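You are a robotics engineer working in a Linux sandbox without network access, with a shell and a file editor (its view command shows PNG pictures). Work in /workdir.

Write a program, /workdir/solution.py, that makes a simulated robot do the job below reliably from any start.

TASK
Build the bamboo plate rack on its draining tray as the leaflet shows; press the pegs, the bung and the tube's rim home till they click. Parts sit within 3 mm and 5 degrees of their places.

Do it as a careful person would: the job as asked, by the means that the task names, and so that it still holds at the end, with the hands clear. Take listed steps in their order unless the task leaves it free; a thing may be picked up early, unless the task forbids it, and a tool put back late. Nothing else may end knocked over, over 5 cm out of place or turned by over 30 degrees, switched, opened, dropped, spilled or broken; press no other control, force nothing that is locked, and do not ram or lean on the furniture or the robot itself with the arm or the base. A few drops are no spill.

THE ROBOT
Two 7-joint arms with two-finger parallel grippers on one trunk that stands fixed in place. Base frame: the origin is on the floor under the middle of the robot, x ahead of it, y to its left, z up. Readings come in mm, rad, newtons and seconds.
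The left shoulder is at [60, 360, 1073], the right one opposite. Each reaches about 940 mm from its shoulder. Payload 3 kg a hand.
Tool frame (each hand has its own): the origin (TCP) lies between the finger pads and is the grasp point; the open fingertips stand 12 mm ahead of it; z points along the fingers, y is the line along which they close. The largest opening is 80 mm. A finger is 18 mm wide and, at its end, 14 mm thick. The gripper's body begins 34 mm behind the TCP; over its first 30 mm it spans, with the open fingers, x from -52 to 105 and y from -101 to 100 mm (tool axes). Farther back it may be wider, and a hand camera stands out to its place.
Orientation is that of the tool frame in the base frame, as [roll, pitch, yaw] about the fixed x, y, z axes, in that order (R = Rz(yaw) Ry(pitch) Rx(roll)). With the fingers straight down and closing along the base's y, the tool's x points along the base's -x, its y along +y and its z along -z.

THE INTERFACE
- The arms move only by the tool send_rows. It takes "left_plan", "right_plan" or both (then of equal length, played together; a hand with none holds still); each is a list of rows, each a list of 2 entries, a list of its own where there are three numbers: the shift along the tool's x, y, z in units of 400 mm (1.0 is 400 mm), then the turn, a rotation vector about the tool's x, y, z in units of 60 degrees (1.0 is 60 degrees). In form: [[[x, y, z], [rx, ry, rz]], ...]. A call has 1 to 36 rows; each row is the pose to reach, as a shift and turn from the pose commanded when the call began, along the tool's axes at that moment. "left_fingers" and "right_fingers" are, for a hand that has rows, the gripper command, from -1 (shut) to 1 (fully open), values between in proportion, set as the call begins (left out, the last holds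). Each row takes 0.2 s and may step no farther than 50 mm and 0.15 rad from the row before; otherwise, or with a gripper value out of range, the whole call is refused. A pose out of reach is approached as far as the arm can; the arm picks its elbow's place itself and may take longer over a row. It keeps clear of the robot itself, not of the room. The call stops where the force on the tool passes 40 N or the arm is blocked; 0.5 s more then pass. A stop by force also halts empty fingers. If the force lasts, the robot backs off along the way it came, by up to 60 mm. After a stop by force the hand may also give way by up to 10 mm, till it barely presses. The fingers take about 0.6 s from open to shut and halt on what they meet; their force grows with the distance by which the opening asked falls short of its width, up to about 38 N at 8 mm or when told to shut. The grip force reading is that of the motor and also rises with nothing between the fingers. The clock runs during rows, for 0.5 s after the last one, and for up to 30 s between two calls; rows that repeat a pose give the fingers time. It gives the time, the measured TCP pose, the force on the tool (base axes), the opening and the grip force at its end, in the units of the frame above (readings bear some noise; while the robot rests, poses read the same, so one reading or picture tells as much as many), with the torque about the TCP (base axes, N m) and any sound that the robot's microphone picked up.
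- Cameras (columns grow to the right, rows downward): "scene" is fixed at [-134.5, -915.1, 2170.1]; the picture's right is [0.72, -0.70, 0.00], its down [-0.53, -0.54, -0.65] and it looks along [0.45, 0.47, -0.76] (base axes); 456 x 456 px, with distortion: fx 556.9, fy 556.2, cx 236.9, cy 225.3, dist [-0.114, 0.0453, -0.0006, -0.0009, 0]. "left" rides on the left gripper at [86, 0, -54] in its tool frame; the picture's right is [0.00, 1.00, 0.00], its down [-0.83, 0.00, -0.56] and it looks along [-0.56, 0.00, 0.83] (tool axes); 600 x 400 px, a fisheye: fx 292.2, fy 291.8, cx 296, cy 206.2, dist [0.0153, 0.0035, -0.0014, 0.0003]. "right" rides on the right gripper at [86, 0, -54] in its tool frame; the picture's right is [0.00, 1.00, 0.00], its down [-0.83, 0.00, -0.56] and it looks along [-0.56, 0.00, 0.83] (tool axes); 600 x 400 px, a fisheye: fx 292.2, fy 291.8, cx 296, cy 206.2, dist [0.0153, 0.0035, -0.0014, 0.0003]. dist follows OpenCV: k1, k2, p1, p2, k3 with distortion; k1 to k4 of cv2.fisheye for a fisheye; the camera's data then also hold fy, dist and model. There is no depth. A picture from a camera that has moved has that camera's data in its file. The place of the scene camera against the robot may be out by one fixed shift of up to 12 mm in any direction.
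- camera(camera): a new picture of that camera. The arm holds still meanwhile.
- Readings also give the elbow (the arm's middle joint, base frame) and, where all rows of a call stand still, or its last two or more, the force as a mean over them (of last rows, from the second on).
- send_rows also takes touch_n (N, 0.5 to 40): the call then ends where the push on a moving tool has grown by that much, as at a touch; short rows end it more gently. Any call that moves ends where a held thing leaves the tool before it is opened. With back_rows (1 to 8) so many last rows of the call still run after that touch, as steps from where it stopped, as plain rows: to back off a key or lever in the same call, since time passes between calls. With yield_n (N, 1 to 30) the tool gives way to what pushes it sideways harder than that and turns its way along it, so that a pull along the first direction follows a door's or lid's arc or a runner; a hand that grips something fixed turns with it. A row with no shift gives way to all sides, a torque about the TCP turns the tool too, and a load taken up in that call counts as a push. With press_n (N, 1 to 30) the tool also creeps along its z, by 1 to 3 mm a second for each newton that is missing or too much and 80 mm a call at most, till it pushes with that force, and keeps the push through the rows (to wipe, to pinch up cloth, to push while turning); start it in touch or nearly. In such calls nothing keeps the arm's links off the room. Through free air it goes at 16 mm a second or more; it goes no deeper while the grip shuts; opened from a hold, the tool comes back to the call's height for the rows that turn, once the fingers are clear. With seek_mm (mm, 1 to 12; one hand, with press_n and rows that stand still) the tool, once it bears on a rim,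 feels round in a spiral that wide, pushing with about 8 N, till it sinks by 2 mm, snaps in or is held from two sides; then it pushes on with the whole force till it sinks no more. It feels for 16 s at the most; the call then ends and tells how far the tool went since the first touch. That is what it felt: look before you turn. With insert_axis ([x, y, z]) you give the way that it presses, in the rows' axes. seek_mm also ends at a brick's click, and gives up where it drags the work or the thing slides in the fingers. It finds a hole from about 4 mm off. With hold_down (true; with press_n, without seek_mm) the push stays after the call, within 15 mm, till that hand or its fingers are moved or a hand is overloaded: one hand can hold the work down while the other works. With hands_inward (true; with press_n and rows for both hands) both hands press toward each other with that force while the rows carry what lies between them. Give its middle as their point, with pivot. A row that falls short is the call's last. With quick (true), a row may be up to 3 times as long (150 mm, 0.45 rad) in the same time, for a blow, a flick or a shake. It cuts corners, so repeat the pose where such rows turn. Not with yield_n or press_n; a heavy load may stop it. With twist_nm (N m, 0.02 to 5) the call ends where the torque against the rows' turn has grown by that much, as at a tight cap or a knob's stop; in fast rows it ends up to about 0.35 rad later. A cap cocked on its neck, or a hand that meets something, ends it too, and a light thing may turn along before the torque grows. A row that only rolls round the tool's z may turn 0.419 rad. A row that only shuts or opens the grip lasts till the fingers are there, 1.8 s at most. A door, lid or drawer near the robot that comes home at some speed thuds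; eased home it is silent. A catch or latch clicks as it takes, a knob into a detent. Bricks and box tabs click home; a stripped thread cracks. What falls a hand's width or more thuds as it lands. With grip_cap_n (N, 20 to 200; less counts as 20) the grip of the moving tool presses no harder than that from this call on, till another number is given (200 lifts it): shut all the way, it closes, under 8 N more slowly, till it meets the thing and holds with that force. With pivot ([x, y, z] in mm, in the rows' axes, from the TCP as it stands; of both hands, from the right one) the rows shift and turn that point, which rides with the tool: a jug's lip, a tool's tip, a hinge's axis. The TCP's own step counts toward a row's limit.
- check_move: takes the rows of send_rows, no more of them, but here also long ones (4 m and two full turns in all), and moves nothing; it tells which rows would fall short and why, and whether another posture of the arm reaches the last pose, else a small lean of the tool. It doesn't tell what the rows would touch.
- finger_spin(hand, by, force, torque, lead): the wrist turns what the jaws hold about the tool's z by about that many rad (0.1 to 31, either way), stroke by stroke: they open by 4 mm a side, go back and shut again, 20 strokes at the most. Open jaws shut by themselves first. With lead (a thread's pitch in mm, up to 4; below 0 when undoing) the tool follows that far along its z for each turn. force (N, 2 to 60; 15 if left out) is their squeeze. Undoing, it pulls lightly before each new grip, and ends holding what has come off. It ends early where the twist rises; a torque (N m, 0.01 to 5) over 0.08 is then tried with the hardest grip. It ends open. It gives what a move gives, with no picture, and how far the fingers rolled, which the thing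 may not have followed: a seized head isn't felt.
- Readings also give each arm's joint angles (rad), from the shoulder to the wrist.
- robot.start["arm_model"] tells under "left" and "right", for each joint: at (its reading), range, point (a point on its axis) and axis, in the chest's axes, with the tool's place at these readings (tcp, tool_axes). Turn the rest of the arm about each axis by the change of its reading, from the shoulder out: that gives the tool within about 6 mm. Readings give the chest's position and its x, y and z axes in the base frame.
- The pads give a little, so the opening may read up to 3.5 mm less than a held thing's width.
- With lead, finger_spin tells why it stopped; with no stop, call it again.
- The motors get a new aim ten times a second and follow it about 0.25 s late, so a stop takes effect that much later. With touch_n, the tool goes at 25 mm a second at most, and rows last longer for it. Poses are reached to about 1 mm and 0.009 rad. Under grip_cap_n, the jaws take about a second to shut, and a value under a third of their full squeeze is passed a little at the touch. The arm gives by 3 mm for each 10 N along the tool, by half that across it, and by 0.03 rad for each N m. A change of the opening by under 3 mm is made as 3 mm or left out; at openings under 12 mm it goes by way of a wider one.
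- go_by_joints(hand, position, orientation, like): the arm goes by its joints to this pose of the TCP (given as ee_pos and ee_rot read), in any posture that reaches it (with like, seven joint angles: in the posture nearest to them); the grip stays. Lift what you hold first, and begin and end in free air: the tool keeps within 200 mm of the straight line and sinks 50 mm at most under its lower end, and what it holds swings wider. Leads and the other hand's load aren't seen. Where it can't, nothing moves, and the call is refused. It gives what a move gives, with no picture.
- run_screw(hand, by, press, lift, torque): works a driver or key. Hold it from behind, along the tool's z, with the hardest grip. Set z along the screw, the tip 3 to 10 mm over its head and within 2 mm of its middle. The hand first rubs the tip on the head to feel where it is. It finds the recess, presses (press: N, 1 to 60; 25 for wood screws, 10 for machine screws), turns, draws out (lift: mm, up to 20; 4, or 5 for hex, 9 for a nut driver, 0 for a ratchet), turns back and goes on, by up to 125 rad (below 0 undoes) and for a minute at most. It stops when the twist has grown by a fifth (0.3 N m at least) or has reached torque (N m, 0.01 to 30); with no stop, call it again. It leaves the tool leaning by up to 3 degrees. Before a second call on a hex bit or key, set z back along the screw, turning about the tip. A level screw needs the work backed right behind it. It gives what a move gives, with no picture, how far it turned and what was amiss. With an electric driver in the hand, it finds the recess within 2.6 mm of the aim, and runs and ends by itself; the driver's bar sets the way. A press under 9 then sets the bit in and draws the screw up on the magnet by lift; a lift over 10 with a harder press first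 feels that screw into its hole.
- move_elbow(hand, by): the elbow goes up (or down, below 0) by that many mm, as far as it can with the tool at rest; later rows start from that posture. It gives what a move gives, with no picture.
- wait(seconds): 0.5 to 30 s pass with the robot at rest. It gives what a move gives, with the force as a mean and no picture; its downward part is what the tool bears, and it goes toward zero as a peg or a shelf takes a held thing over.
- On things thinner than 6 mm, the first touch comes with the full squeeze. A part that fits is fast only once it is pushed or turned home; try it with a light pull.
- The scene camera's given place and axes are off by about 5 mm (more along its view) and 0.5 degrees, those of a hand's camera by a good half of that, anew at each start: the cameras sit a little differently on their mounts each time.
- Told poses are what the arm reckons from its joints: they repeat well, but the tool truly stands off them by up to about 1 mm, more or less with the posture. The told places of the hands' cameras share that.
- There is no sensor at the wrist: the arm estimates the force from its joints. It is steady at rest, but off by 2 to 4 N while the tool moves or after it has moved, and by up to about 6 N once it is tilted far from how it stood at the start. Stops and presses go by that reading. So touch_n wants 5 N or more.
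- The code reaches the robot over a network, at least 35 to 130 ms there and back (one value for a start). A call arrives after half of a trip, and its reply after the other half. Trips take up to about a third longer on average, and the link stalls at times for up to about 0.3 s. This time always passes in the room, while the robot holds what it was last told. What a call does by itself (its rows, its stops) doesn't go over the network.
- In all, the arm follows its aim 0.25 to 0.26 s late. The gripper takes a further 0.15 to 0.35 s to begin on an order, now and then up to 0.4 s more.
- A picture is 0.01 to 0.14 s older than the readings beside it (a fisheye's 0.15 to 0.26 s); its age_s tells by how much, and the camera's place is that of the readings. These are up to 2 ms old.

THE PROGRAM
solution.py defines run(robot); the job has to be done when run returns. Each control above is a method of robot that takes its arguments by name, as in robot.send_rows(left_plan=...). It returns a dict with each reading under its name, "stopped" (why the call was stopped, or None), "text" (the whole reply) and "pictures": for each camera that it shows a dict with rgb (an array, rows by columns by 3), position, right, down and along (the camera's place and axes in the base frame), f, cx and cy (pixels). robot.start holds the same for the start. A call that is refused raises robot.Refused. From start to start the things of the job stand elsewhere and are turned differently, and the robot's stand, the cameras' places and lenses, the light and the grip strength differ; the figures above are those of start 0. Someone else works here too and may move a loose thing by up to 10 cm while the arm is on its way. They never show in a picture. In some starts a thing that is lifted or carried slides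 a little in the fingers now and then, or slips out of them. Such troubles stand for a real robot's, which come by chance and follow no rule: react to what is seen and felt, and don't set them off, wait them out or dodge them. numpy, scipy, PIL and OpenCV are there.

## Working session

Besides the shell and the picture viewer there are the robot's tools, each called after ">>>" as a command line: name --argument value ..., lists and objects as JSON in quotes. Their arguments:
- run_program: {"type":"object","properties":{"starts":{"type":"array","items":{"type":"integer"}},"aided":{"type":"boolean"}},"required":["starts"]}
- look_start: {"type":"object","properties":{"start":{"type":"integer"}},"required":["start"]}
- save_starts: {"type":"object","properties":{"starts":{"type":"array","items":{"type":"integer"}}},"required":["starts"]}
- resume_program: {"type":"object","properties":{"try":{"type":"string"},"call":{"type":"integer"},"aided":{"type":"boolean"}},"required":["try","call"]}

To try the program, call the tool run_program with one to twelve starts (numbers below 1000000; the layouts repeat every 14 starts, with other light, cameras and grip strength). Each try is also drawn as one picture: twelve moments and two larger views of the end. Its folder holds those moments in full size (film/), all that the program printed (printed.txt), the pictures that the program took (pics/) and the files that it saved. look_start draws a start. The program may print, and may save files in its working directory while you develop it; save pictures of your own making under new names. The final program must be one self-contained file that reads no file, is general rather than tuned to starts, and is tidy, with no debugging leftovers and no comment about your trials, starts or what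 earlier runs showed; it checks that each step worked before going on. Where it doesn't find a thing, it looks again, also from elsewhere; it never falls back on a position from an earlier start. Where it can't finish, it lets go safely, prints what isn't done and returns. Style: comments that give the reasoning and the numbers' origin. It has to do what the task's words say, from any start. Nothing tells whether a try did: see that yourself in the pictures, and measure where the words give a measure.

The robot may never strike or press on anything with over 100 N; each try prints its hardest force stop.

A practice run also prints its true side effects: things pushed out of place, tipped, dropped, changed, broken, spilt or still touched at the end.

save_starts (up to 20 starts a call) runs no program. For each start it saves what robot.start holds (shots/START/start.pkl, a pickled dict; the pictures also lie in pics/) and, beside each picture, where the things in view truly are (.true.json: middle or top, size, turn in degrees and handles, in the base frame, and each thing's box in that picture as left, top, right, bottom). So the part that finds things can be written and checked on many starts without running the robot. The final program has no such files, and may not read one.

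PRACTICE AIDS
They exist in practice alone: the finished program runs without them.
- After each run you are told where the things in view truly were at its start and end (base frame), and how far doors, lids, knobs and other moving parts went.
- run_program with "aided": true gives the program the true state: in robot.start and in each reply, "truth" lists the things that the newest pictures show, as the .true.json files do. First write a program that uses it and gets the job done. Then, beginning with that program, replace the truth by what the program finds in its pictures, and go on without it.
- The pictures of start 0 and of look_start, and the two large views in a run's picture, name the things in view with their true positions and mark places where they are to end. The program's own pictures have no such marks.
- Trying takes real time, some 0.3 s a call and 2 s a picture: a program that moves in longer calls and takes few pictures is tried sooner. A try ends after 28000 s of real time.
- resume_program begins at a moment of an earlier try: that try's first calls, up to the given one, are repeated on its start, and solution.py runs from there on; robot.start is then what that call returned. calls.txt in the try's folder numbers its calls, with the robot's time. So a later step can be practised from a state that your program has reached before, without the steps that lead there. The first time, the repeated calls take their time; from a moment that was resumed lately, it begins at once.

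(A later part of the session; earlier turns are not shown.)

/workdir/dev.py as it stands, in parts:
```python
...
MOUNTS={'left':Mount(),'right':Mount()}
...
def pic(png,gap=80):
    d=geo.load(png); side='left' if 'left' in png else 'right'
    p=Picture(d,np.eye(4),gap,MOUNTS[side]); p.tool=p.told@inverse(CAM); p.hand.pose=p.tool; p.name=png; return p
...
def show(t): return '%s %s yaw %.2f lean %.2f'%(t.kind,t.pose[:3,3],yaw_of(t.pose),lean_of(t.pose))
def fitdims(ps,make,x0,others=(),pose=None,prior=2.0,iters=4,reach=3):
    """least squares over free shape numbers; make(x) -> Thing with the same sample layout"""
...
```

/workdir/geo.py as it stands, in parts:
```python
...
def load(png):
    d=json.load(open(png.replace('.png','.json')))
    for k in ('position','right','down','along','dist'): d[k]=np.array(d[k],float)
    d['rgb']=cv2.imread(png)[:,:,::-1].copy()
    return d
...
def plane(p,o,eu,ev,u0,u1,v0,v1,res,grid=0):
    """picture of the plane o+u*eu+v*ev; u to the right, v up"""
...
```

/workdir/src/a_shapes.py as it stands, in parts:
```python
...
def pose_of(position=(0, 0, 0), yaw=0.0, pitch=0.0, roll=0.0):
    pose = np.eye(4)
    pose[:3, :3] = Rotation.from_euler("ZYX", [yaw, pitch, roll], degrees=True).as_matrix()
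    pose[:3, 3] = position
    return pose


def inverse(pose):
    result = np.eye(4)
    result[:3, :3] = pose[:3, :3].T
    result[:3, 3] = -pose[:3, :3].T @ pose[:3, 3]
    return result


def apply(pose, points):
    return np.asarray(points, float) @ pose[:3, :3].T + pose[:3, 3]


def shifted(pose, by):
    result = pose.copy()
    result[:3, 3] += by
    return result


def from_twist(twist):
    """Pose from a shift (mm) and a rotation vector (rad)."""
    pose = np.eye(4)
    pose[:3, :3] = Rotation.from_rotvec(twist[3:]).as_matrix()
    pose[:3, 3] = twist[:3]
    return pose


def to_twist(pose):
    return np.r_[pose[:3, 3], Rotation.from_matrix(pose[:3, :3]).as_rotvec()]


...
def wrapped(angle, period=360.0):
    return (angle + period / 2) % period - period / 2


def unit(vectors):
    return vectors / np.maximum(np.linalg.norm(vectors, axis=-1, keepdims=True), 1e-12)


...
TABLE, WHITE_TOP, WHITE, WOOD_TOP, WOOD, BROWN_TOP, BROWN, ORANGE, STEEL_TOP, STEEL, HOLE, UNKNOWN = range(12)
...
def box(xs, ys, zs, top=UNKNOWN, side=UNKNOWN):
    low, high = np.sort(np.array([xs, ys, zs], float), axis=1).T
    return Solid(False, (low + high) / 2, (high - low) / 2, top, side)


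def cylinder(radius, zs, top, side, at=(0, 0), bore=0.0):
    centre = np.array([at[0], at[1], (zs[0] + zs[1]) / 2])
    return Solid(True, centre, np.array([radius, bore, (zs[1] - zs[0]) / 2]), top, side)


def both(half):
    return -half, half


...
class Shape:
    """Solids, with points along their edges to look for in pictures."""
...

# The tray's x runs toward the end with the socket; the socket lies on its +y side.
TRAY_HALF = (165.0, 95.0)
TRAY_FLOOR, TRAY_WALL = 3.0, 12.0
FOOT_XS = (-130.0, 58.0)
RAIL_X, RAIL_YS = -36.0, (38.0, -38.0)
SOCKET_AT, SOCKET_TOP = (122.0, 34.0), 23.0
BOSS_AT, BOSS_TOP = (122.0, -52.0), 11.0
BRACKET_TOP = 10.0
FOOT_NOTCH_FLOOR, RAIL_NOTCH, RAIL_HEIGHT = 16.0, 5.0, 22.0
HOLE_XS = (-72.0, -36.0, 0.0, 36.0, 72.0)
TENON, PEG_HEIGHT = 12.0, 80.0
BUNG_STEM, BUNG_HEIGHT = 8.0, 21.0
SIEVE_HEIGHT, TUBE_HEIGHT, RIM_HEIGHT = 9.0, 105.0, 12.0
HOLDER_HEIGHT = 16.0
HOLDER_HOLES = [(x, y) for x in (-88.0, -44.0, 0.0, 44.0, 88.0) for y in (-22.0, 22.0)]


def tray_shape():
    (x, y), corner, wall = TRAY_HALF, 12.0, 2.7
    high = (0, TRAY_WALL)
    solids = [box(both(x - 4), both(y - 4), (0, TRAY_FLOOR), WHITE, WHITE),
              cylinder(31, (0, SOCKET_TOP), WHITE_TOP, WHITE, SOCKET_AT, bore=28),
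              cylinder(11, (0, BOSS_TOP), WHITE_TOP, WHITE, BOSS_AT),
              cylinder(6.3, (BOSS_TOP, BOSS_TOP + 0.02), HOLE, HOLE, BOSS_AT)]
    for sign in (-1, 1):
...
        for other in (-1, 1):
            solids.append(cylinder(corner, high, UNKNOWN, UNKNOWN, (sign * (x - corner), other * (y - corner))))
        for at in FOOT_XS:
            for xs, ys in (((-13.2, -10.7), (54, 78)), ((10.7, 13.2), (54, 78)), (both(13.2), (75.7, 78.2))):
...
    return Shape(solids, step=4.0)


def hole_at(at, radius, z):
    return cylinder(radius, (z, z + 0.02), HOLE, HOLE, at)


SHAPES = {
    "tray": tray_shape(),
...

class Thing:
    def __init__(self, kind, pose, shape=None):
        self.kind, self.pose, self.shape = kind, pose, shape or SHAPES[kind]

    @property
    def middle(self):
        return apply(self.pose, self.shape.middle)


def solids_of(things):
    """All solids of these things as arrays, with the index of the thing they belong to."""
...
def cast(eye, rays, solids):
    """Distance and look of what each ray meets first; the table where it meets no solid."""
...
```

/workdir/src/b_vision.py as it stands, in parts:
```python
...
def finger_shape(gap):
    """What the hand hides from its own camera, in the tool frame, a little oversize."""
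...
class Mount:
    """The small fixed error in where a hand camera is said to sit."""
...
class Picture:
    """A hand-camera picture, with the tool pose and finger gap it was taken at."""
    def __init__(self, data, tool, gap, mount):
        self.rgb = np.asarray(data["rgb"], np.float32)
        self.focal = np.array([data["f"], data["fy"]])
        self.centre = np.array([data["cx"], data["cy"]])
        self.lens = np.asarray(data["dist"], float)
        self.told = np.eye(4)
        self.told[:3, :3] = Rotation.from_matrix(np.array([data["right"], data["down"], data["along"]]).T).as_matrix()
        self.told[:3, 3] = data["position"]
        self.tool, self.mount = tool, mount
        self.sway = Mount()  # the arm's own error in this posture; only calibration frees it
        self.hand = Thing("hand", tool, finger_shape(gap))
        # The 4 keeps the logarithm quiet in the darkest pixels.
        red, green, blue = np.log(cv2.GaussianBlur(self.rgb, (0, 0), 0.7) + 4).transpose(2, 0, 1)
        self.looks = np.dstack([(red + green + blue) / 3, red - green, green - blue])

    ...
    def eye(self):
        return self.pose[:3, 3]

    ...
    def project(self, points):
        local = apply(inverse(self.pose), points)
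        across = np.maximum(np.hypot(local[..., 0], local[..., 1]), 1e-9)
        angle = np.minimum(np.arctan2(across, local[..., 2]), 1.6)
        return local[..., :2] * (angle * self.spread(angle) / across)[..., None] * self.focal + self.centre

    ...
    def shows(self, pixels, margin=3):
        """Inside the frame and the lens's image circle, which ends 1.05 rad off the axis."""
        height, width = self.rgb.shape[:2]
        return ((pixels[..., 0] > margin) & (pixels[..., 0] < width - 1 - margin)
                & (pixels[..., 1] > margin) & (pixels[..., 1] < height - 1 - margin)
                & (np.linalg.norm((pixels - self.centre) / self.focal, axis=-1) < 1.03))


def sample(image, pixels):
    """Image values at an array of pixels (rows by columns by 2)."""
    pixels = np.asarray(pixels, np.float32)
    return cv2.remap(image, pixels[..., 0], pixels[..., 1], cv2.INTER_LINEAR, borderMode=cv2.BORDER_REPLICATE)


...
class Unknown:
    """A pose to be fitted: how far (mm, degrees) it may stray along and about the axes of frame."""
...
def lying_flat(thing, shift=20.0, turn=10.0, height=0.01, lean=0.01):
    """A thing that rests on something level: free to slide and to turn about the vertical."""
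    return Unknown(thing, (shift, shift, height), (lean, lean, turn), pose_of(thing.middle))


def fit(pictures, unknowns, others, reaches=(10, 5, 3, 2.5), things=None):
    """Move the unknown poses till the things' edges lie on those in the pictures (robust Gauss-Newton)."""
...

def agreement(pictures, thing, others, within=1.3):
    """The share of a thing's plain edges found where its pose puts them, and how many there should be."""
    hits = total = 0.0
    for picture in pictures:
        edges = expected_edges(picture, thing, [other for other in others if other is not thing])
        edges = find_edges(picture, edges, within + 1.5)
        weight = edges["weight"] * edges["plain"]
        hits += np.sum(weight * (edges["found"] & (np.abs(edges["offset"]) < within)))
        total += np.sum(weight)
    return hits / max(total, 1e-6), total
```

View /workdir/tmp/a.png

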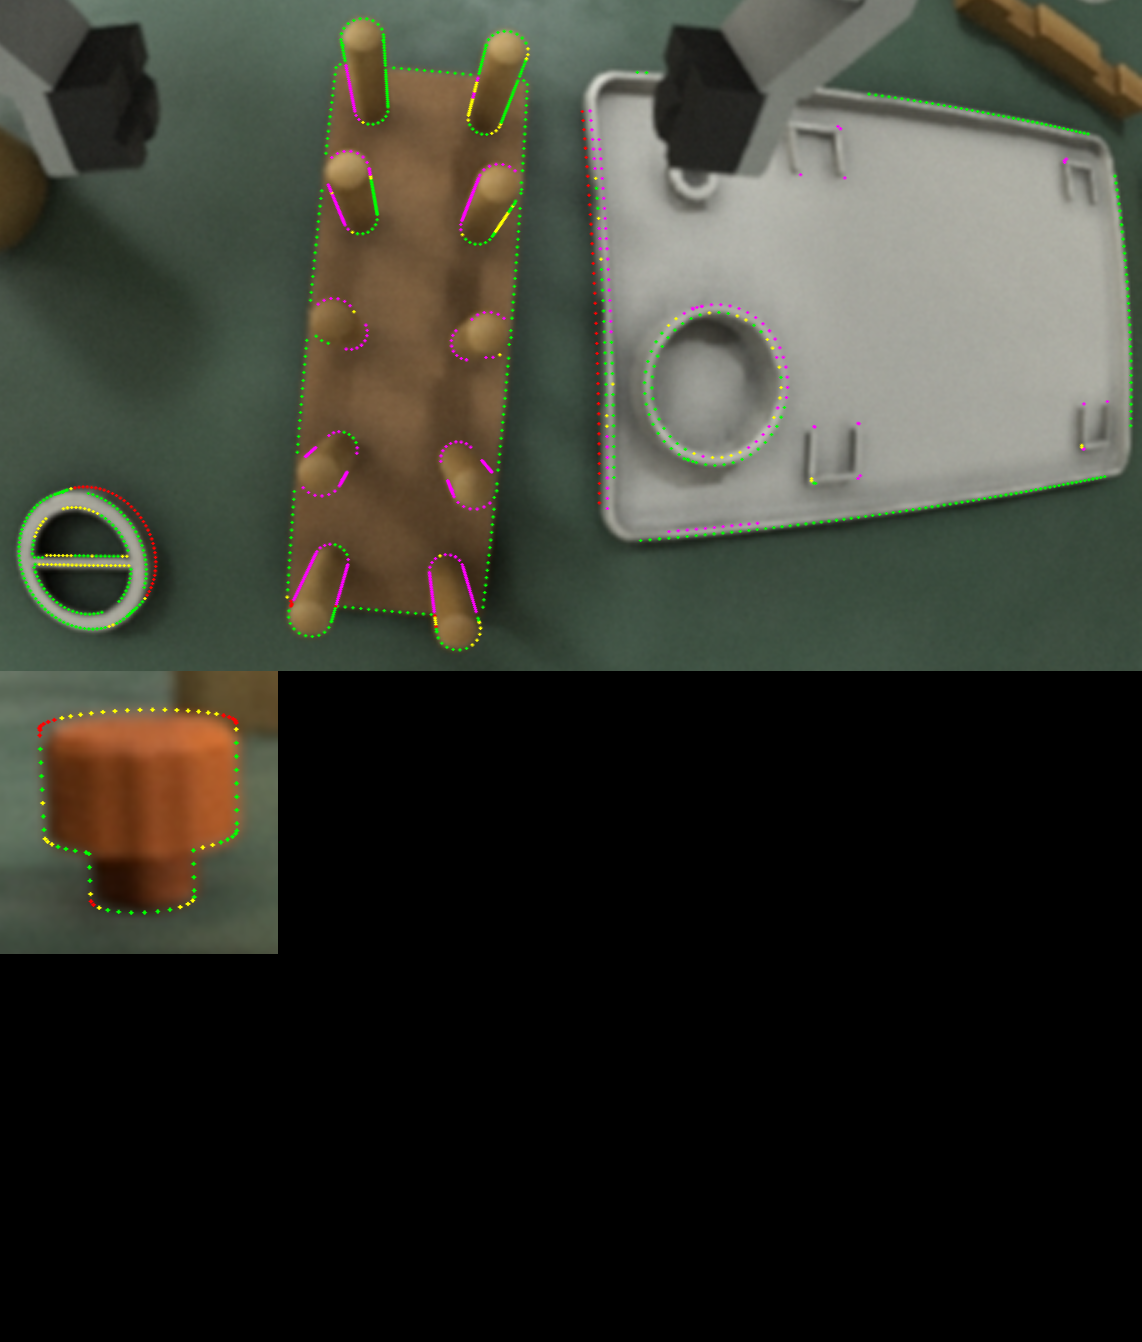

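```bash
cd /workdir; cat > tmp/t2.py <<'E'
from dev import *
import geo
P='runs/006_start1/pics/'
Z=[0,0,1]
def corr(f):
    d=geo.load(f); p=pic(f); T=p.told@from_twist(np.array([0.84,-0.5,-3.1,0.001,0.002,-0.003]))
    d['position']=T[:3,3]; d['right'],d['down'],d['along']=T[:3,0],T[:3,1],T[:3,2]; return d
g=lambda i,k=1.3:np.clip(i*k,0,255).astype(np.uint8)
a=geo.plane(corr(P+'054_right.png'),[660,-270,740],[0,-1,0],Z,-60,20,-8,25,0.12,5)
b=geo.plane(corr(P+'049_right.png'),[863.7,-475.4,740],[0,-1,0],Z,-40,40,-8,25,0.12,5)
c=geo.plane(corr('runs/003_start1/pics/032_right.png'),[863.7,-475.4,740],[0,-1,0],Z,-40,40,-40,55,0.12,5)
d=cv2.resize(cv2.imread('runs/007_start1/pics/038_right.png')[::-1,::-1][10:200,200:400],None,fx=3.3,fy=3.3,interpolation=cv2.INTER_CUBIC)
cv2.imwrite('tmp/a.png',np.vstack([np.hstack([g(a),g(b)]),np.hstack([g(c),np.pad(g(d,1.6),((0,c.shape[0]-d.shape[0]),(0,c.shape[1]-d.shape[1]),(0,0)))])]))
L=[pic(P+n+'_left.png') for n in '061 063 065 070 073 075'.split()]
tray=Thing('tray',pose_of((749,-100,740),-88))
f1=Thing('foot',pose_of((597,28,740),-105)); f2=Thing('foot',pose_of((735,126,740),2)); r1=Thing('rail',pose_of((793,184,740),-8)); r2=Thing('rail',pose_of((888,377,740),-147))
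T=[tray,f1,f2,r1,r2]
fit(L,[lying_flat(t,shift=1) for t in T]+[Unknown(MOUNTS['left'],4,0.5)],[],reaches=(14,10,6,4,3))
fit(L,[lying_flat(t,shift=1) for t in T]+[Unknown(MOUNTS['left'],4,0.5)]+[Unknown(p.sway,0.5,0.1) for p in L],[],reaches=(3,3))
print([show(t) for t in T],to_twist(MOUNTS['left'].pose))
for f in (f1,f2):
  x,s=fitdims(L,lambda v:Thing('foot',f.pose,Shape([box(both(v[0]),both(v[1]),(0,v[2]),WOOD_TOP,WOOD)]+[box(xs,both(v[1]),(v[2],v[3]),WOOD_TOP,WOOD) for xs in ((-v[0],-v[4]),both(v[5]),(v[4],v[0]))],2.3)),[75,10,16,24,50,26],[t for t in T if t is not f]); print('foot',x,s)
x,s=fitdims(L,lambda v:Thing('rail',r1.pose,Shape([box(both(v[0]),both(v[1]),(v[2],v[3]),WOOD_TOP,WOOD)]+[box(xs,both(v[1]),(0,v[2]),WOOD_TOP,WOOD) for xs in ((-v[0],-v[4]),both(v[5]),(v[4],v[0]))]+[hole_at((k*v[6],0),v[7],v[3]) for k in range(-2,3)],2.3)),[113,11,5,22,104.7,83.3,36,4.9],[t for t in T if t is not r1]); print('rail',x,s)
E
./py tmp/t2.py
```

```text
['tray [ 750.59 -101.78  740.  ] yaw -87.94 lean 0.00', 'foot [596.33  28.11 740.  ] yaw -105.24 lean 0.00', 'foot [734.08 127.03 740.  ] yaw 1.92 lean 0.00', 'rail [792.46 184.88 740.  ] yaw -8.26 lean 0.00', 'rail [886.31 378.51 740.  ] yaw -147.10 lean 0.00'] [ 1.11 -2.72 -3.89  0.    0.   -0.  ]
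foot [75.   10.   15.89 23.88 49.26 26.31] [0.06 0.03 0.09 0.05 0.11 0.14]
foot [75.06 10.1  15.87 23.86 49.74 25.98] [0.06 0.03 0.12 0.07 0.15 0.22]
rail [113.04  11.07   6.19  22.01 107.13  85.1   36.08   4.86] [0.07 0.02 0.17 0.03 0.31 0.27 0.03 0.02]
```

View /workdir/tmp/a.png

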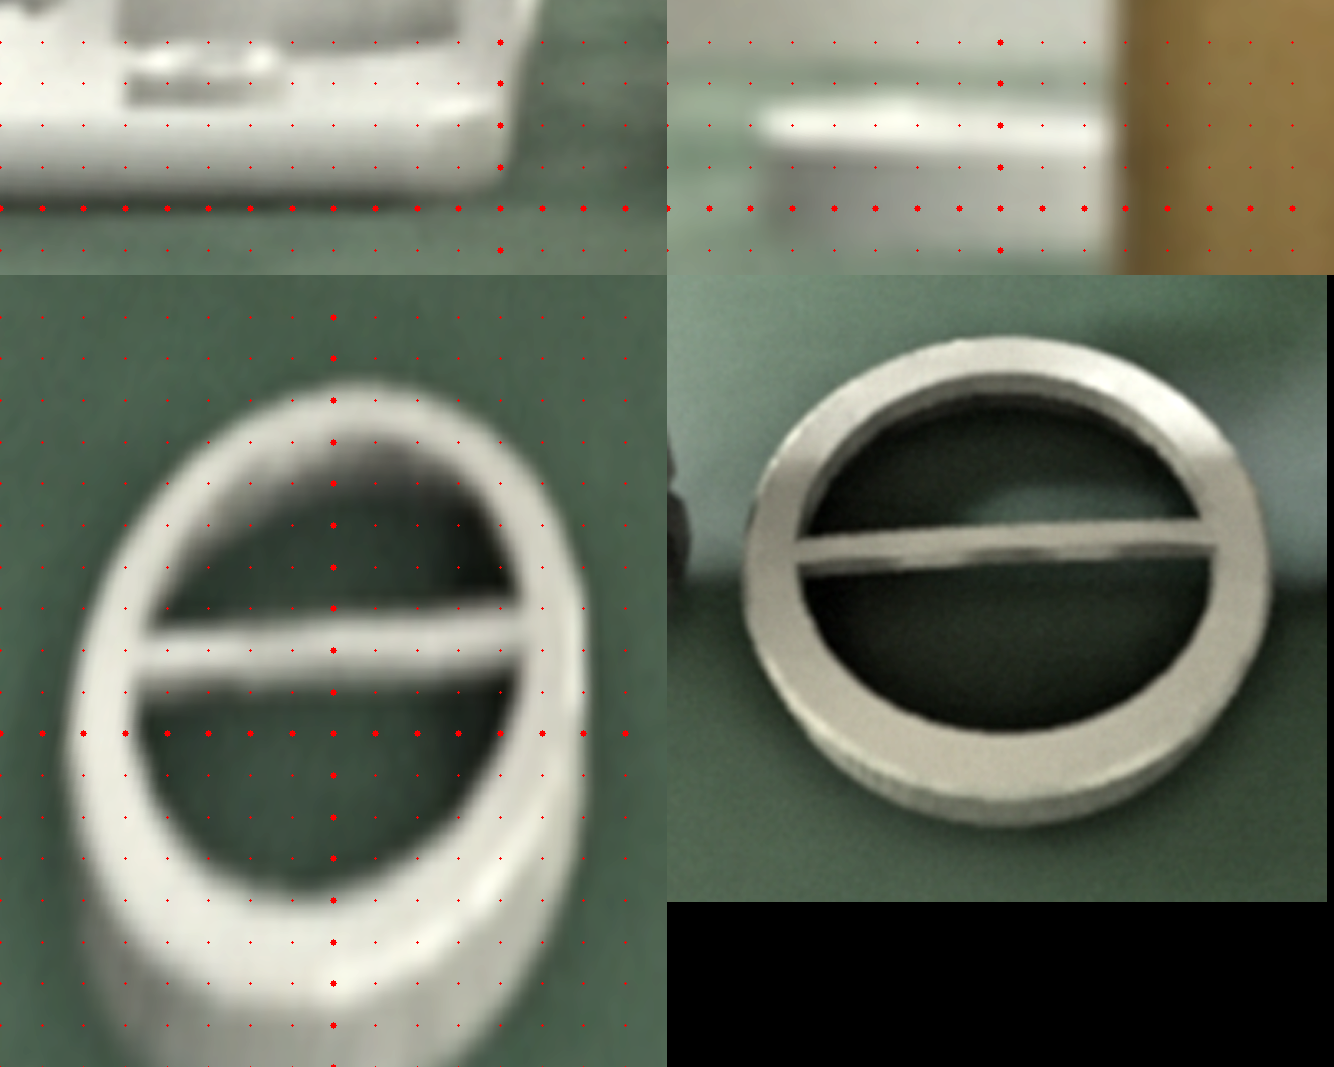

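```bash
cd /workdir; python3 - <<'E'
s=open('src/a_shapes.py').read()
a=s.index("# The tray's x runs"); b=s.index('class Thing:')
s=s[:a]+'''# The tray's x runs toward the end with the socket; the socket lies on its +y side.
TRAY_HALF = (165.0, 95.0)
TRAY_FLOOR, TRAY_WALL = 3.0, 12.0
FOOT_XS, BRACKET_TOP = (-134.0, 58.0), 9.0
RAIL_X, RAIL_YS = -38.0, (38.0, -38.0)
SOCKET_AT, SOCKET_TOP = (122.0, 34.0), 22.0
BOSS_AT, BOSS_TOP = (122.0, -52.0), 11.0
FOOT_NOTCH_FLOOR, FOOT_HEIGHT = 16.0, 24.0
RAIL_NOTCH, RAIL_HEIGHT = 6.0, 22.0
HOLE_XS = (-72.0, -36.0, 0.0, 36.0, 72.0)
TENON, PEG_HEIGHT = 11.5, 79.5
BUNG_STEM, BUNG_HEIGHT = 8.0, 20.0
SIEVE_HEIGHT, TUBE_HEIGHT = 9.0, 105.0
RIM_SKIRT, RIM_HEIGHT = 9.0, 12.0
HOLDER_HEIGHT = 15.0
HOLDER_HOLES = [(x, y) for x in (-88.0, -44.0, 0.0, 44.0, 88.0) for y in (-22.0, 22.0)]


def hole_at(at, radius, z):
    return cylinder(radius, (z, z + 0.02), HOLE, HOLE, at)


def tray_shape():
    (x, y), corner, wall = TRAY_HALF, 12.0, 3.0
    high = (0, TRAY_WALL)
    solids = [box(both(x - 4), both(y - 4), (0, TRAY_FLOOR), WHITE, WHITE),
              cylinder(31, (0, SOCKET_TOP), WHITE_TOP, WHITE, SOCKET_AT, bore=27.6),
              cylinder(10.7, (0, BOSS_TOP), WHITE_TOP, WHITE, BOSS_AT), hole_at(BOSS_AT, 6.15, BOSS_TOP)]
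    for sign in (-1, 1):
        solids.append(box(both(x - corner), (sign * y, sign * (y - wall)), high, WHITE_TOP, WHITE))
        solids.append(box((sign * x, sign * (x - wall)), both(y - corner), high, WHITE_TOP, WHITE))
        for other in (-1, 1):
            solids.append(cylinder(corner, high, UNKNOWN, UNKNOWN, (sign * (x - corner), other * (y - corner))))
        for at in FOOT_XS:
            for xs, ys in (((-13.6, -10.8), (55, 78)), ((10.8, 13.6), (55, 78)), (both(13.6), (75.7, 78.7))):
                solids.append(box(at + np.array(xs), sign * np.array(ys), (0, BRACKET_TOP), WHITE_TOP, WHITE))
    return Shape(solids, step=4.0)


def leaflet_shape():
    """A 450 mm wide card that leans back by 42 degrees, as steps that enclose it; its x points back."""
    return Shape([box((0.9 * z - 3, 200), both(228), (z, z + 20)) for z in range(0, 220, 20)], step=20.0)


SHAPES = {
    "tray": tray_shape(),
    "leaflet": leaflet_shape(),
    "foot": Shape([box(both(75), both(10), (0, FOOT_NOTCH_FLOOR), WOOD_TOP, WOOD)]
                  + [box(xs, both(10), (FOOT_NOTCH_FLOOR, FOOT_HEIGHT), WOOD_TOP, WOOD)
                     for xs in ((-75, -49.8), both(26.2), (49.8, 75))], step=2.5),
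    "rail": Shape([box(both(113), both(11), (RAIL_NOTCH, RAIL_HEIGHT), WOOD_TOP, WOOD)]
                  + [box(xs, both(11), (0, RAIL_NOTCH), WOOD_TOP, WOOD)
                     for xs in ((-113, -107), both(85), (107, 113))]
                  + [hole_at((x, 0), 4.86, RAIL_HEIGHT) for x in HOLE_XS]),
    "peg": Shape([cylinder(4.5, (0, TENON), WOOD, WOOD), cylinder(6.5, (TENON, PEG_HEIGHT - 3), WOOD, WOOD),
                  cylinder(5.0, (PEG_HEIGHT - 3, PEG_HEIGHT - 1), WOOD_TOP, WOOD_TOP)], step=2.0),
    "bung": Shape([cylinder(5.6, (0, BUNG_STEM), ORANGE, ORANGE),
                   cylinder(10.5, (BUNG_STEM, BUNG_HEIGHT), ORANGE, ORANGE)], step=1.5),
    "sieve": Shape([cylinder(27, (0, SIEVE_HEIGHT), STEEL_TOP, STEEL)], step=2.0),
    "tube": Shape([cylinder(27, (0, TUBE_HEIGHT), WOOD_TOP, WOOD, bore=23.5)], step=2.5),
    "rim": Shape([cylinder(29.8, (RIM_SKIRT, RIM_HEIGHT), WHITE_TOP, WHITE, bore=23),
                  cylinder(29.8, (0, RIM_SKIRT), WHITE, WHITE, bore=27.4),
                  box(both(23), both(1.6), (RIM_SKIRT, RIM_HEIGHT), WHITE_TOP, WHITE)], step=2.0),
    "holder": Shape([box(both(106), both(38), (0, HOLDER_HEIGHT), BROWN_TOP, BROWN)]),
}


'''+s[b:]
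s+='''

def distance_to(thing, points):
    """Signed distance of points from a thing's surface."""
    local = apply(inverse(thing.pose), points)
    nearest = np.full(local.shape[:-1], np.inf)
    for solid in thing.shape.solids:
        offset = np.abs(local - solid.centre)
        if solid.is_round:
            radius = np.hypot(offset[..., 0], offset[..., 1])
            across = radius - solid.half[0]
            if solid.half[1] > 0:
                across = np.maximum(across, solid.half[1] - radius)
            beyond = np.stack([across, offset[..., 2] - solid.half[2]], axis=-1)
        else:
            beyond = offset - solid.half
        distance = np.linalg.norm(np.maximum(beyond, 0), axis=-1) + np.minimum(beyond.max(axis=-1), 0)
        nearest = np.minimum(nearest, distance)
    return nearest


def clearance(points, radii, things, enough=30.0):
    """The least room between balls (..., n, 3) and things, counted up to enough."""
    room = np.full(points.shape[:-1], enough)
    radii = np.broadcast_to(radii, room.shape)
    for thing in things:
        local = apply(inverse(thing.pose), points)
        beyond = np.maximum(thing.shape.low - local, local - thing.shape.high).max(axis=-1)
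        near = beyond - radii < room.min(axis=-1, keepdims=True)
        if near.any():
            room[near] = np.minimum(room[near], distance_to(thing, points[near]) - radii[near])
    return room.min(axis=-1)
'''
open('src/a_shapes.py','w').write(s)
E
cat > src/c_search.py <<'E'


# ----------------------------------------------------------------------------
# Searching: top views made from the pictures give rough places, which the edge fit then checks.
# ----------------------------------------------------------------------------

CELL = 2.0
AREA = ((440.0, 1100.0), (-700.0, 720.0))  # x and y of all that the arms could reach on the table


def ramp(values, zero, one):
    return np.clip((values - zero) / (one - zero), 0, 1)


def colour_masks(picture, table_z):
    """How much each pixel is of each colour (0 to 1), and whether it shows the scene at all."""
    if picture.masks is None:
        rows, columns = np.indices(picture.rgb.shape[:2])[:, ::4, ::4]
        pixels = np.stack([columns, rows], axis=-1).reshape(-1, 2).astype(float)
        rays = picture.rays(pixels)
        free = picture.shows(pixels) & np.isinf(cast(picture.eye, rays, solids_of([picture.hand]))[0])
        free = ndimage.binary_erosion(free.reshape(rows.shape), border_value=1)
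        # The table is the least red of what lies in the middle of the work area.
        ground = picture.eye + rays * ((table_z - picture.eye[2]) / np.minimum(rays[:, 2:], -1e-3))
        central = (np.abs(ground[:, 0] - 760) < 220) & (np.abs(ground[:, 1]) < 600)
        looks = cv2.GaussianBlur(picture.looks, (0, 0), 3)[::4, ::4][free & central.reshape(rows.shape)]
        table = np.median(looks[looks[:, 1] < np.percentile(looks[:, 1], 35)], axis=0)
        bright, red, yellow = (picture.looks - table).transpose(2, 0, 1)
        warm = ramp(red, 0.15, 0.32) * ramp(red + yellow, 0.25, 0.45)
        orange = ramp(red, 0.62, 0.8) * ramp(bright, -0.7, -0.4)
        pale = ramp(red - yellow, 0.12, 0.28) * ramp(red + yellow, 0.4, 0.25)
        picture.masks = dict(wood=warm * (1 - orange), orange=orange, grey=pale, white=pale * ramp(bright, 0.25, 0.6),
                             seen=cv2.resize(free.astype(np.float32), picture.rgb.shape[1::-1]))
    return picture.masks


def top_view(pictures, colour, table_z, height, area):
    """A colour's share on the level at this height, over all pictures; 0.5 where none shows it."""
    xs, ys = np.meshgrid(*(np.arange(low, high, CELL) for low, high in area), indexing="ij")
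    points = np.stack([xs, ys, np.full_like(xs, table_z + height)], axis=-1)
    total, weights = np.full(xs.shape, 0.5e-4), np.full(xs.shape, 1e-4)
    for picture in pictures:
        masks, pixels = colour_masks(picture, table_z), picture.project(points)
        # Steep views count most: they show the least of a thing's sides.
        steepness = np.maximum(unit(picture.eye - points)[..., 2], 0)
        weight = (sample(masks["seen"], pixels) > 0.99) * picture.shows(pixels) * steepness ** 4
        total += weight * sample(masks[colour].astype(np.float32), pixels)
        weights += weight
    return (total / weights).astype(np.float32)


def match(view, inside, outside, yaw):
    """Score each place by the colour's share in the inside points less that in the outside ones."""
    size = int(np.ceil(np.linalg.norm(outside, axis=1).max() / CELL)) + 1
    kernel, turn = np.zeros((2 * size + 1,) * 2, np.float32), pose_of(yaw=yaw)[:2, :2]
    for points, sign in ((inside, 1), (outside, -1)):
        cells = np.round(points @ turn.T / CELL).astype(int) + size
        np.add.at(kernel, (cells[:, 0], cells[:, 1]), sign / len(points))
    return cv2.filter2D(view, -1, kernel, borderType=cv2.BORDER_REPLICATE)


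def best_places(view, inside, outside, yaws, area, count):
    """The best few (score, x, y, yaw), at least 16 mm apart."""
    best, best_yaw = np.full(view.shape, -np.inf), np.zeros(view.shape)
    for yaw in yaws:
        score = match(view, inside, outside, yaw)
        best_yaw[score > best] = yaw
        best = np.maximum(best, score)
    peaks = np.argwhere(best == ndimage.maximum_filter(best, 17))
    peaks = sorted(peaks, key=lambda cell: -best[tuple(cell)])[:count]
    return [(best[i, j], area[0][0] + i * CELL, area[1][0] + j * CELL, best_yaw[i, j]) for i, j in peaks]


def flat_grid(half_x, half_y):
    return np.stack(np.meshgrid(np.arange(-half_x, half_x + 1), np.arange(-half_y, half_y + 1)), -1).reshape(-1, 2)


def outline_points(thing, height):
    """Points just inside and just outside a thing's cut at this height."""
    grid = flat_grid(*np.ceil([thing.shape.radius + 14] * 2))
    distance = distance_to(thing, np.c_[grid, np.full(len(grid), height)])
    return grid[(distance < -0.9) & (distance > -14)], grid[(distance > 3) & (distance < 11)]


def find_leaflet(pictures, table_z):
    """The leaflet stands behind the work: a long white edge with green in front of it."""
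    area = ((820.0, 1180.0), AREA[1])
    band = flat_grid(5, 225)
    ends = np.vstack([flat_grid(5, 8) + [8, sign * 240] for sign in (-1, 1)] * 12)
    view = top_view(pictures, "white", table_z, 6, area)
    places = best_places(view, band + [14, 0], np.vstack([band - [8, 0], ends]), np.arange(-30, 31, 2), area, 1)
    score, x, y, yaw = places[0]
    return Thing("leaflet", pose_of((x, y, table_z), yaw)) if score > 0.35 else None


# For each kind: its colour, the height of the cut that is matched, and the angle after which that cut repeats.
SEARCH = {"tray": ("white", 2.0, 180), "holder": ("wood", 13.0, 180), "rail": ("wood", 19.0, 180),
          "foot": ("wood", 14.0, 180), "tube": ("wood", 100.0, 0), "bung": ("orange", 16.0, 0),
          "rim": ("white", 10.5, 180), "sieve": ("grey", 7.0, 0)}


def nearest_pictures(pictures, thing, count=3):
    showing = [picture for picture in pictures if picture.shows(picture.project(thing.middle), margin=10)]
    return sorted(showing, key=lambda picture: np.linalg.norm(picture.eye - thing.middle))[:count]


def search(pictures, kind, table_z, others, area=AREA, candidates=5):
    """All places where the pictures show a thing of this kind standing on the table, best first."""
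    colour, height, period = SEARCH[kind]
    inside, outside = outline_points(Thing(kind, np.eye(4)), height)
    view = top_view(pictures, colour, table_z, height, area)
    if kind == "tube":  # only the tube is wood both low down and this high up
        view = np.minimum(view, top_view(pictures, colour, table_z, 50.0, area))
    step = np.clip(150 / SHAPES[kind].radius, 2, 6)
    found = []
    for score, x, y, yaw in best_places(view, inside, outside, np.arange(0, max(period, 1), step), area, candidates):
        if score < 0.15:
            break
        for turn in (0, 180) if kind == "tray" else (0,):
            thing = Thing(kind, pose_of((x, y, table_z), yaw + turn))
            views = nearest_pictures(pictures, thing)
            if not views or clearance(thing.middle[None], 0, others) < 3:
                continue
            fit(views, [lying_flat(thing)], others, reaches=(8, 5, 3))
            share, total = agreement(views, thing, others, within=2.0, plain_only=kind != "tray")
            if total > 8:
                found.append((share, thing))
    return sorted(found, key=lambda entry: -entry[0])
E
python3 - <<'E'
s=open('/workdir/src/b_vision.py').read()
s=s.replace("""        self.hand = Thing("hand", tool, finger_shape(gap))
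""","""        self.hand = Thing("hand", tool, finger_shape(gap))
        self.masks = None
""")
s=s.replace("def agreement(pictures, thing, others, within=1.3):","def agreement(pictures, thing, others, within=1.3, plain_only=True):")
s=s.replace("""weight = edges["weight"] * edges["plain"]""","""weight = edges["weight"] * (edges["plain"] | (not plain_only))""")
open('/workdir/src/b_vision.py','w').write(s)
E
cat > src/d_arm.py <<'E'


# ----------------------------------------------------------------------------
# The arms: reach, the room that a hand takes up, and moves.
# ----------------------------------------------------------------------------

FINGERS_DOWN = pose_of(pitch=180.0)
# Link lengths from arm_model: upper arm, forearm, and the wrist's offsets across and along the tool.
UPPER_ARM, FOREARM, WRIST_ACROSS, WRIST_ALONG = 326.6, 392.7, 88.0, 207.0
FULL_OPENING = 80.0


def tool_pose(position, yaw, tilt=0.0, roll=0.0):
    """At yaw 0 the camera is on the robot's side of the fingers; tilt above 0 raises the camera."""
    return pose_of(position, yaw, tilt, roll) @ FINGERS_DOWN


def hand_points(gap):
    """Points on the surface of the hand (tool frame), measured in pictures by the other hand."""
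    def block(xs, ys, zs, step):
        axes = [np.linspace(*ends, int(abs(ends[1] - ends[0]) / step) + 2) for ends in (xs, ys, zs)]
        return np.stack(np.meshgrid(*axes), axis=-1).reshape(-1, 3)

    parts = [block(both(19), both(92), (-34, -34.1), 12), block(both(26), both(102), (-48, -48.1), 14),
             block((-52, -28), both(16), (-43, -88), 16), block((80, 112), both(14), (-66, -78), 12),
             block((88, 100), both(14), (-47, -47.1), 10)]
    for sign in (-1, 1):
        inner = gap / 2
        parts.append(block(both(9), (sign * inner, sign * (inner + 14)), (-6, 12), 8))
        parts.append(block(both(9.5), (sign * (inner + 10), sign * (inner + 20)), (-18, -18.1), 8))
        parts.append(block(both(10), (sign * (inner + 8), sign * (inner + 26)), (-29, -29.1), 8))
    return np.unique(np.round(np.vstack(parts) * 2) / 2, axis=0)


class Arm:
    def __init__(self, link, side):
        self.link, self.side = link, side
        self.sign = 1 if side == "left" else -1
        model, start = link.robot.start["arm_model"][side], link.robot.start
        self.shoulder = np.array(start["chest position"]) + np.array(model["point"][0]) @ np.array(start["chest axes"])
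        self.mount = Mount()

    def reading(self, name):
        return self.link.reply[f"{self.side}_{name}"]

    @property
    def tool(self):
        roll, pitch, yaw = np.degrees(self.reading("ee_rot"))
        return pose_of(self.reading("ee_pos"), yaw, pitch, roll)

    @property
    def gap(self):
        return self.reading("finger_gap")

    def posture(self, tools):
        """Reach to spare (mm), wrist bend and roll to spare (degrees), and balls that cover the wrist.

        The arm is taken to lie in the plane of the shoulder and the tool's axis, where it reaches farthest.
        """
        axis, offset = tools[..., :3, 2], tools[..., :3, 3] - self.shoulder
        along = np.sum(offset * axis, axis=-1, keepdims=True)
        outward = unit(offset - along * axis)
        across = np.sum(offset * outward, axis=-1, keepdims=True)
        span = np.hypot(along - WRIST_ALONG, across - WRIST_ACROSS)
        at_wrist = np.arccos(np.clip((span ** 2 + FOREARM ** 2 - UPPER_ARM ** 2) / (2 * span * FOREARM), -1, 1))
        # The forearm's axis passes 12 degrees off the line from the elbow to the wrist.
        bend = np.arctan2(across - WRIST_ACROSS, along - WRIST_ALONG) - at_wrist - np.radians(12)
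        roll = np.degrees(np.arctan2(np.sum(outward * tools[..., :3, 1], axis=-1),
                                     -np.sum(outward * tools[..., :3, 0], axis=-1)))
        # The last joint turns from -119 to 209 degrees (mirrored on the left); the one before bends to -33.
        roll_spare = 164 - np.abs(wrapped(self.sign * roll - 45))
        tip, forearm = tools[..., :3, 3], np.cos(bend) * axis + np.sin(bend) * outward
        wrist, hinge = tip - WRIST_ALONG * axis - WRIST_ACROSS * outward, np.cross(axis, outward)
        balls = np.stack([tip - 140 * axis, tip - WRIST_ALONG * axis, wrist - 50 * hinge, wrist + 50 * hinge,
                          wrist - 90 * forearm, wrist - 180 * forearm], axis=-2)
        return (UPPER_ARM + FOREARM - span)[..., 0], np.degrees(bend[..., 0]) + 33, roll_spare, balls

    def angles(self, tool):
        """Yaw, tilt and roll, the yaw counted the way that the wrist can turn."""
        angles = Rotation.from_matrix((tool @ FINGERS_DOWN)[:3, :3]).as_euler("ZYX", degrees=True)
        offset = tool[:3, 3] - self.shoulder
        middle = np.degrees(np.arctan2(offset[1], offset[0])) - self.sign * 45
        angles[0] = middle + wrapped(angles[0] - middle)
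        return angles

    def within_reach(self, tool, spare=12.0):
        """The pose, drawn toward the shoulder or pushed from it as far as reach and the wrist's bend demand."""
        inward = unit((self.shoulder - tool[:3, 3]) * [1, 1, 0])
        for _ in range(100):
            reach, bend, _, _ = self.posture(tool)
            if reach >= spare and bend >= 6:
                break
            tool = shifted(tool, 2 * inward if reach < spare else -2 * inward)
        return tool

    def line(self, start, end, step=40.0, spare=None):
        """Poses on a straight way, close enough for rows; with spare, bent so as to stay within reach."""
        first, last = (np.r_[tool[:3, 3], self.angles(tool)] for tool in (start, end))
        count = max(1, int(np.ceil(max(np.linalg.norm((last - first)[:3]) / step,
                                       np.linalg.norm((last - first)[3:]) / 7.5))))
        way = [tool_pose(values[:3], *values[3:]) for values in np.linspace(first, last, count + 1)[1:]]
        if spare is None:
            return way
        way = [start] + [self.within_reach(tool, spare) for tool in way[:-1]] + [end]
        return [tool for pair in zip(way, way[1:]) for tool in self.line(*pair, step=step + 5)]

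    def rows(self, way):
        """Poses as rows: shifts in units of 400 mm and turns in units of 60 degrees, in the tool's axes."""
        twists = [to_twist(inverse(self.tool) @ tool) for tool in way]
        return [[list(twist[:3] / 400), list(twist[3:] / (np.pi / 3))] for twist in twists]

    def follow(self, way, opening=None, settle=1, **options):
        """Send the poses, 18 a call so that no call turns by half a turn; returns why it stopped, if it did."""
        way = list(way) + [way[-1]] * settle
        if opening is not None:
            options[f"{self.side}_fingers"] = float(np.clip(2 * opening / FULL_OPENING - 1, -1, 1))
        while way:
            count = len(way) if len(way) <= 20 else 18
            part, way = way[:count], way[count:]
            first = to_twist(inverse(self.tool) @ part[0])
            if np.linalg.norm(first[:3]) > 49 or np.linalg.norm(first[3:]) > 0.148:
                return "the arm fell short of its way"
            reply = self.link.call("send_rows", **{f"{self.side}_plan": self.rows(part)}, **options)
            if reply["stopped"]:
                return reply["stopped"]
        return None

    def move(self, goal, step=40.0, **options):
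        return self.follow(self.line(self.tool, goal, step), **options)

    def set_fingers(self, opening, rows=5):
        return self.follow([self.tool], opening, settle=rows - 1)

    def picture(self):
        data = self.link.call("camera", camera=self.side)["pictures"][self.side]
        return Picture(data, self.tool, self.gap, self.mount)


class Link:
    """The robot, with its latest readings."""

    def __init__(self, robot):
        self.robot, self.reply = robot, dict(robot.start)
        self.sounds = []

    def call(self, name, **arguments):
        reply = getattr(self.robot, name)(**arguments)
        self.reply.update(reply)
        self.sounds += [line for line in reply["text"].lower().splitlines() if "sound" in line or "heard" in line]
        return reply
E
cat > mk.sh <<'E'
#!/bin/sh
# build solution.py from the sources, plus an optional trial tail
cd /workdir; cat src/*.py > solution.py; for f in "$@"; do cat $f >> solution.py; done; python3 -m py_compile solution.py
E
chmod +x mk.sh
cat > tmp/survey.py <<'E'

import pickle
def run(robot):
    link=Link(robot); out=[]
    arms=[Arm(link,'left'),Arm(link,'right')]
    def go(a,t):
        s=a.follow(a.line(a.tool,t,spare=12),settle=2); p=a.posture(t)
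        print(a.side,link.reply['time'],s,np.round(to_twist(inverse(a.tool)@t),3),np.round(p[:3]),np.round(np.degrees(a.reading('joint angles'))))
    for a in arms: go(a,tool_pose((400,a.sign*480,1080),0))
    for a in arms:
        for y,x in ((470,690),(260,720),(50,690)):
            go(a,tool_pose((x,a.sign*y,1030),180,34)); a.picture(); out.append((a.side,a.tool,a.gap))
        go(a,tool_pose((640,a.sign*100,950),-a.sign*90,10)); a.picture(); out.append((a.side,a.tool,a.gap))
        go(a,tool_pose((690,a.sign*80,950),0,5)); a.picture(); out.append((a.side,a.tool,a.gap))
        go(a,tool_pose((400,a.sign*480,1080),0))
E
./mk.sh tmp/survey.py
```

```text
(no output)
```

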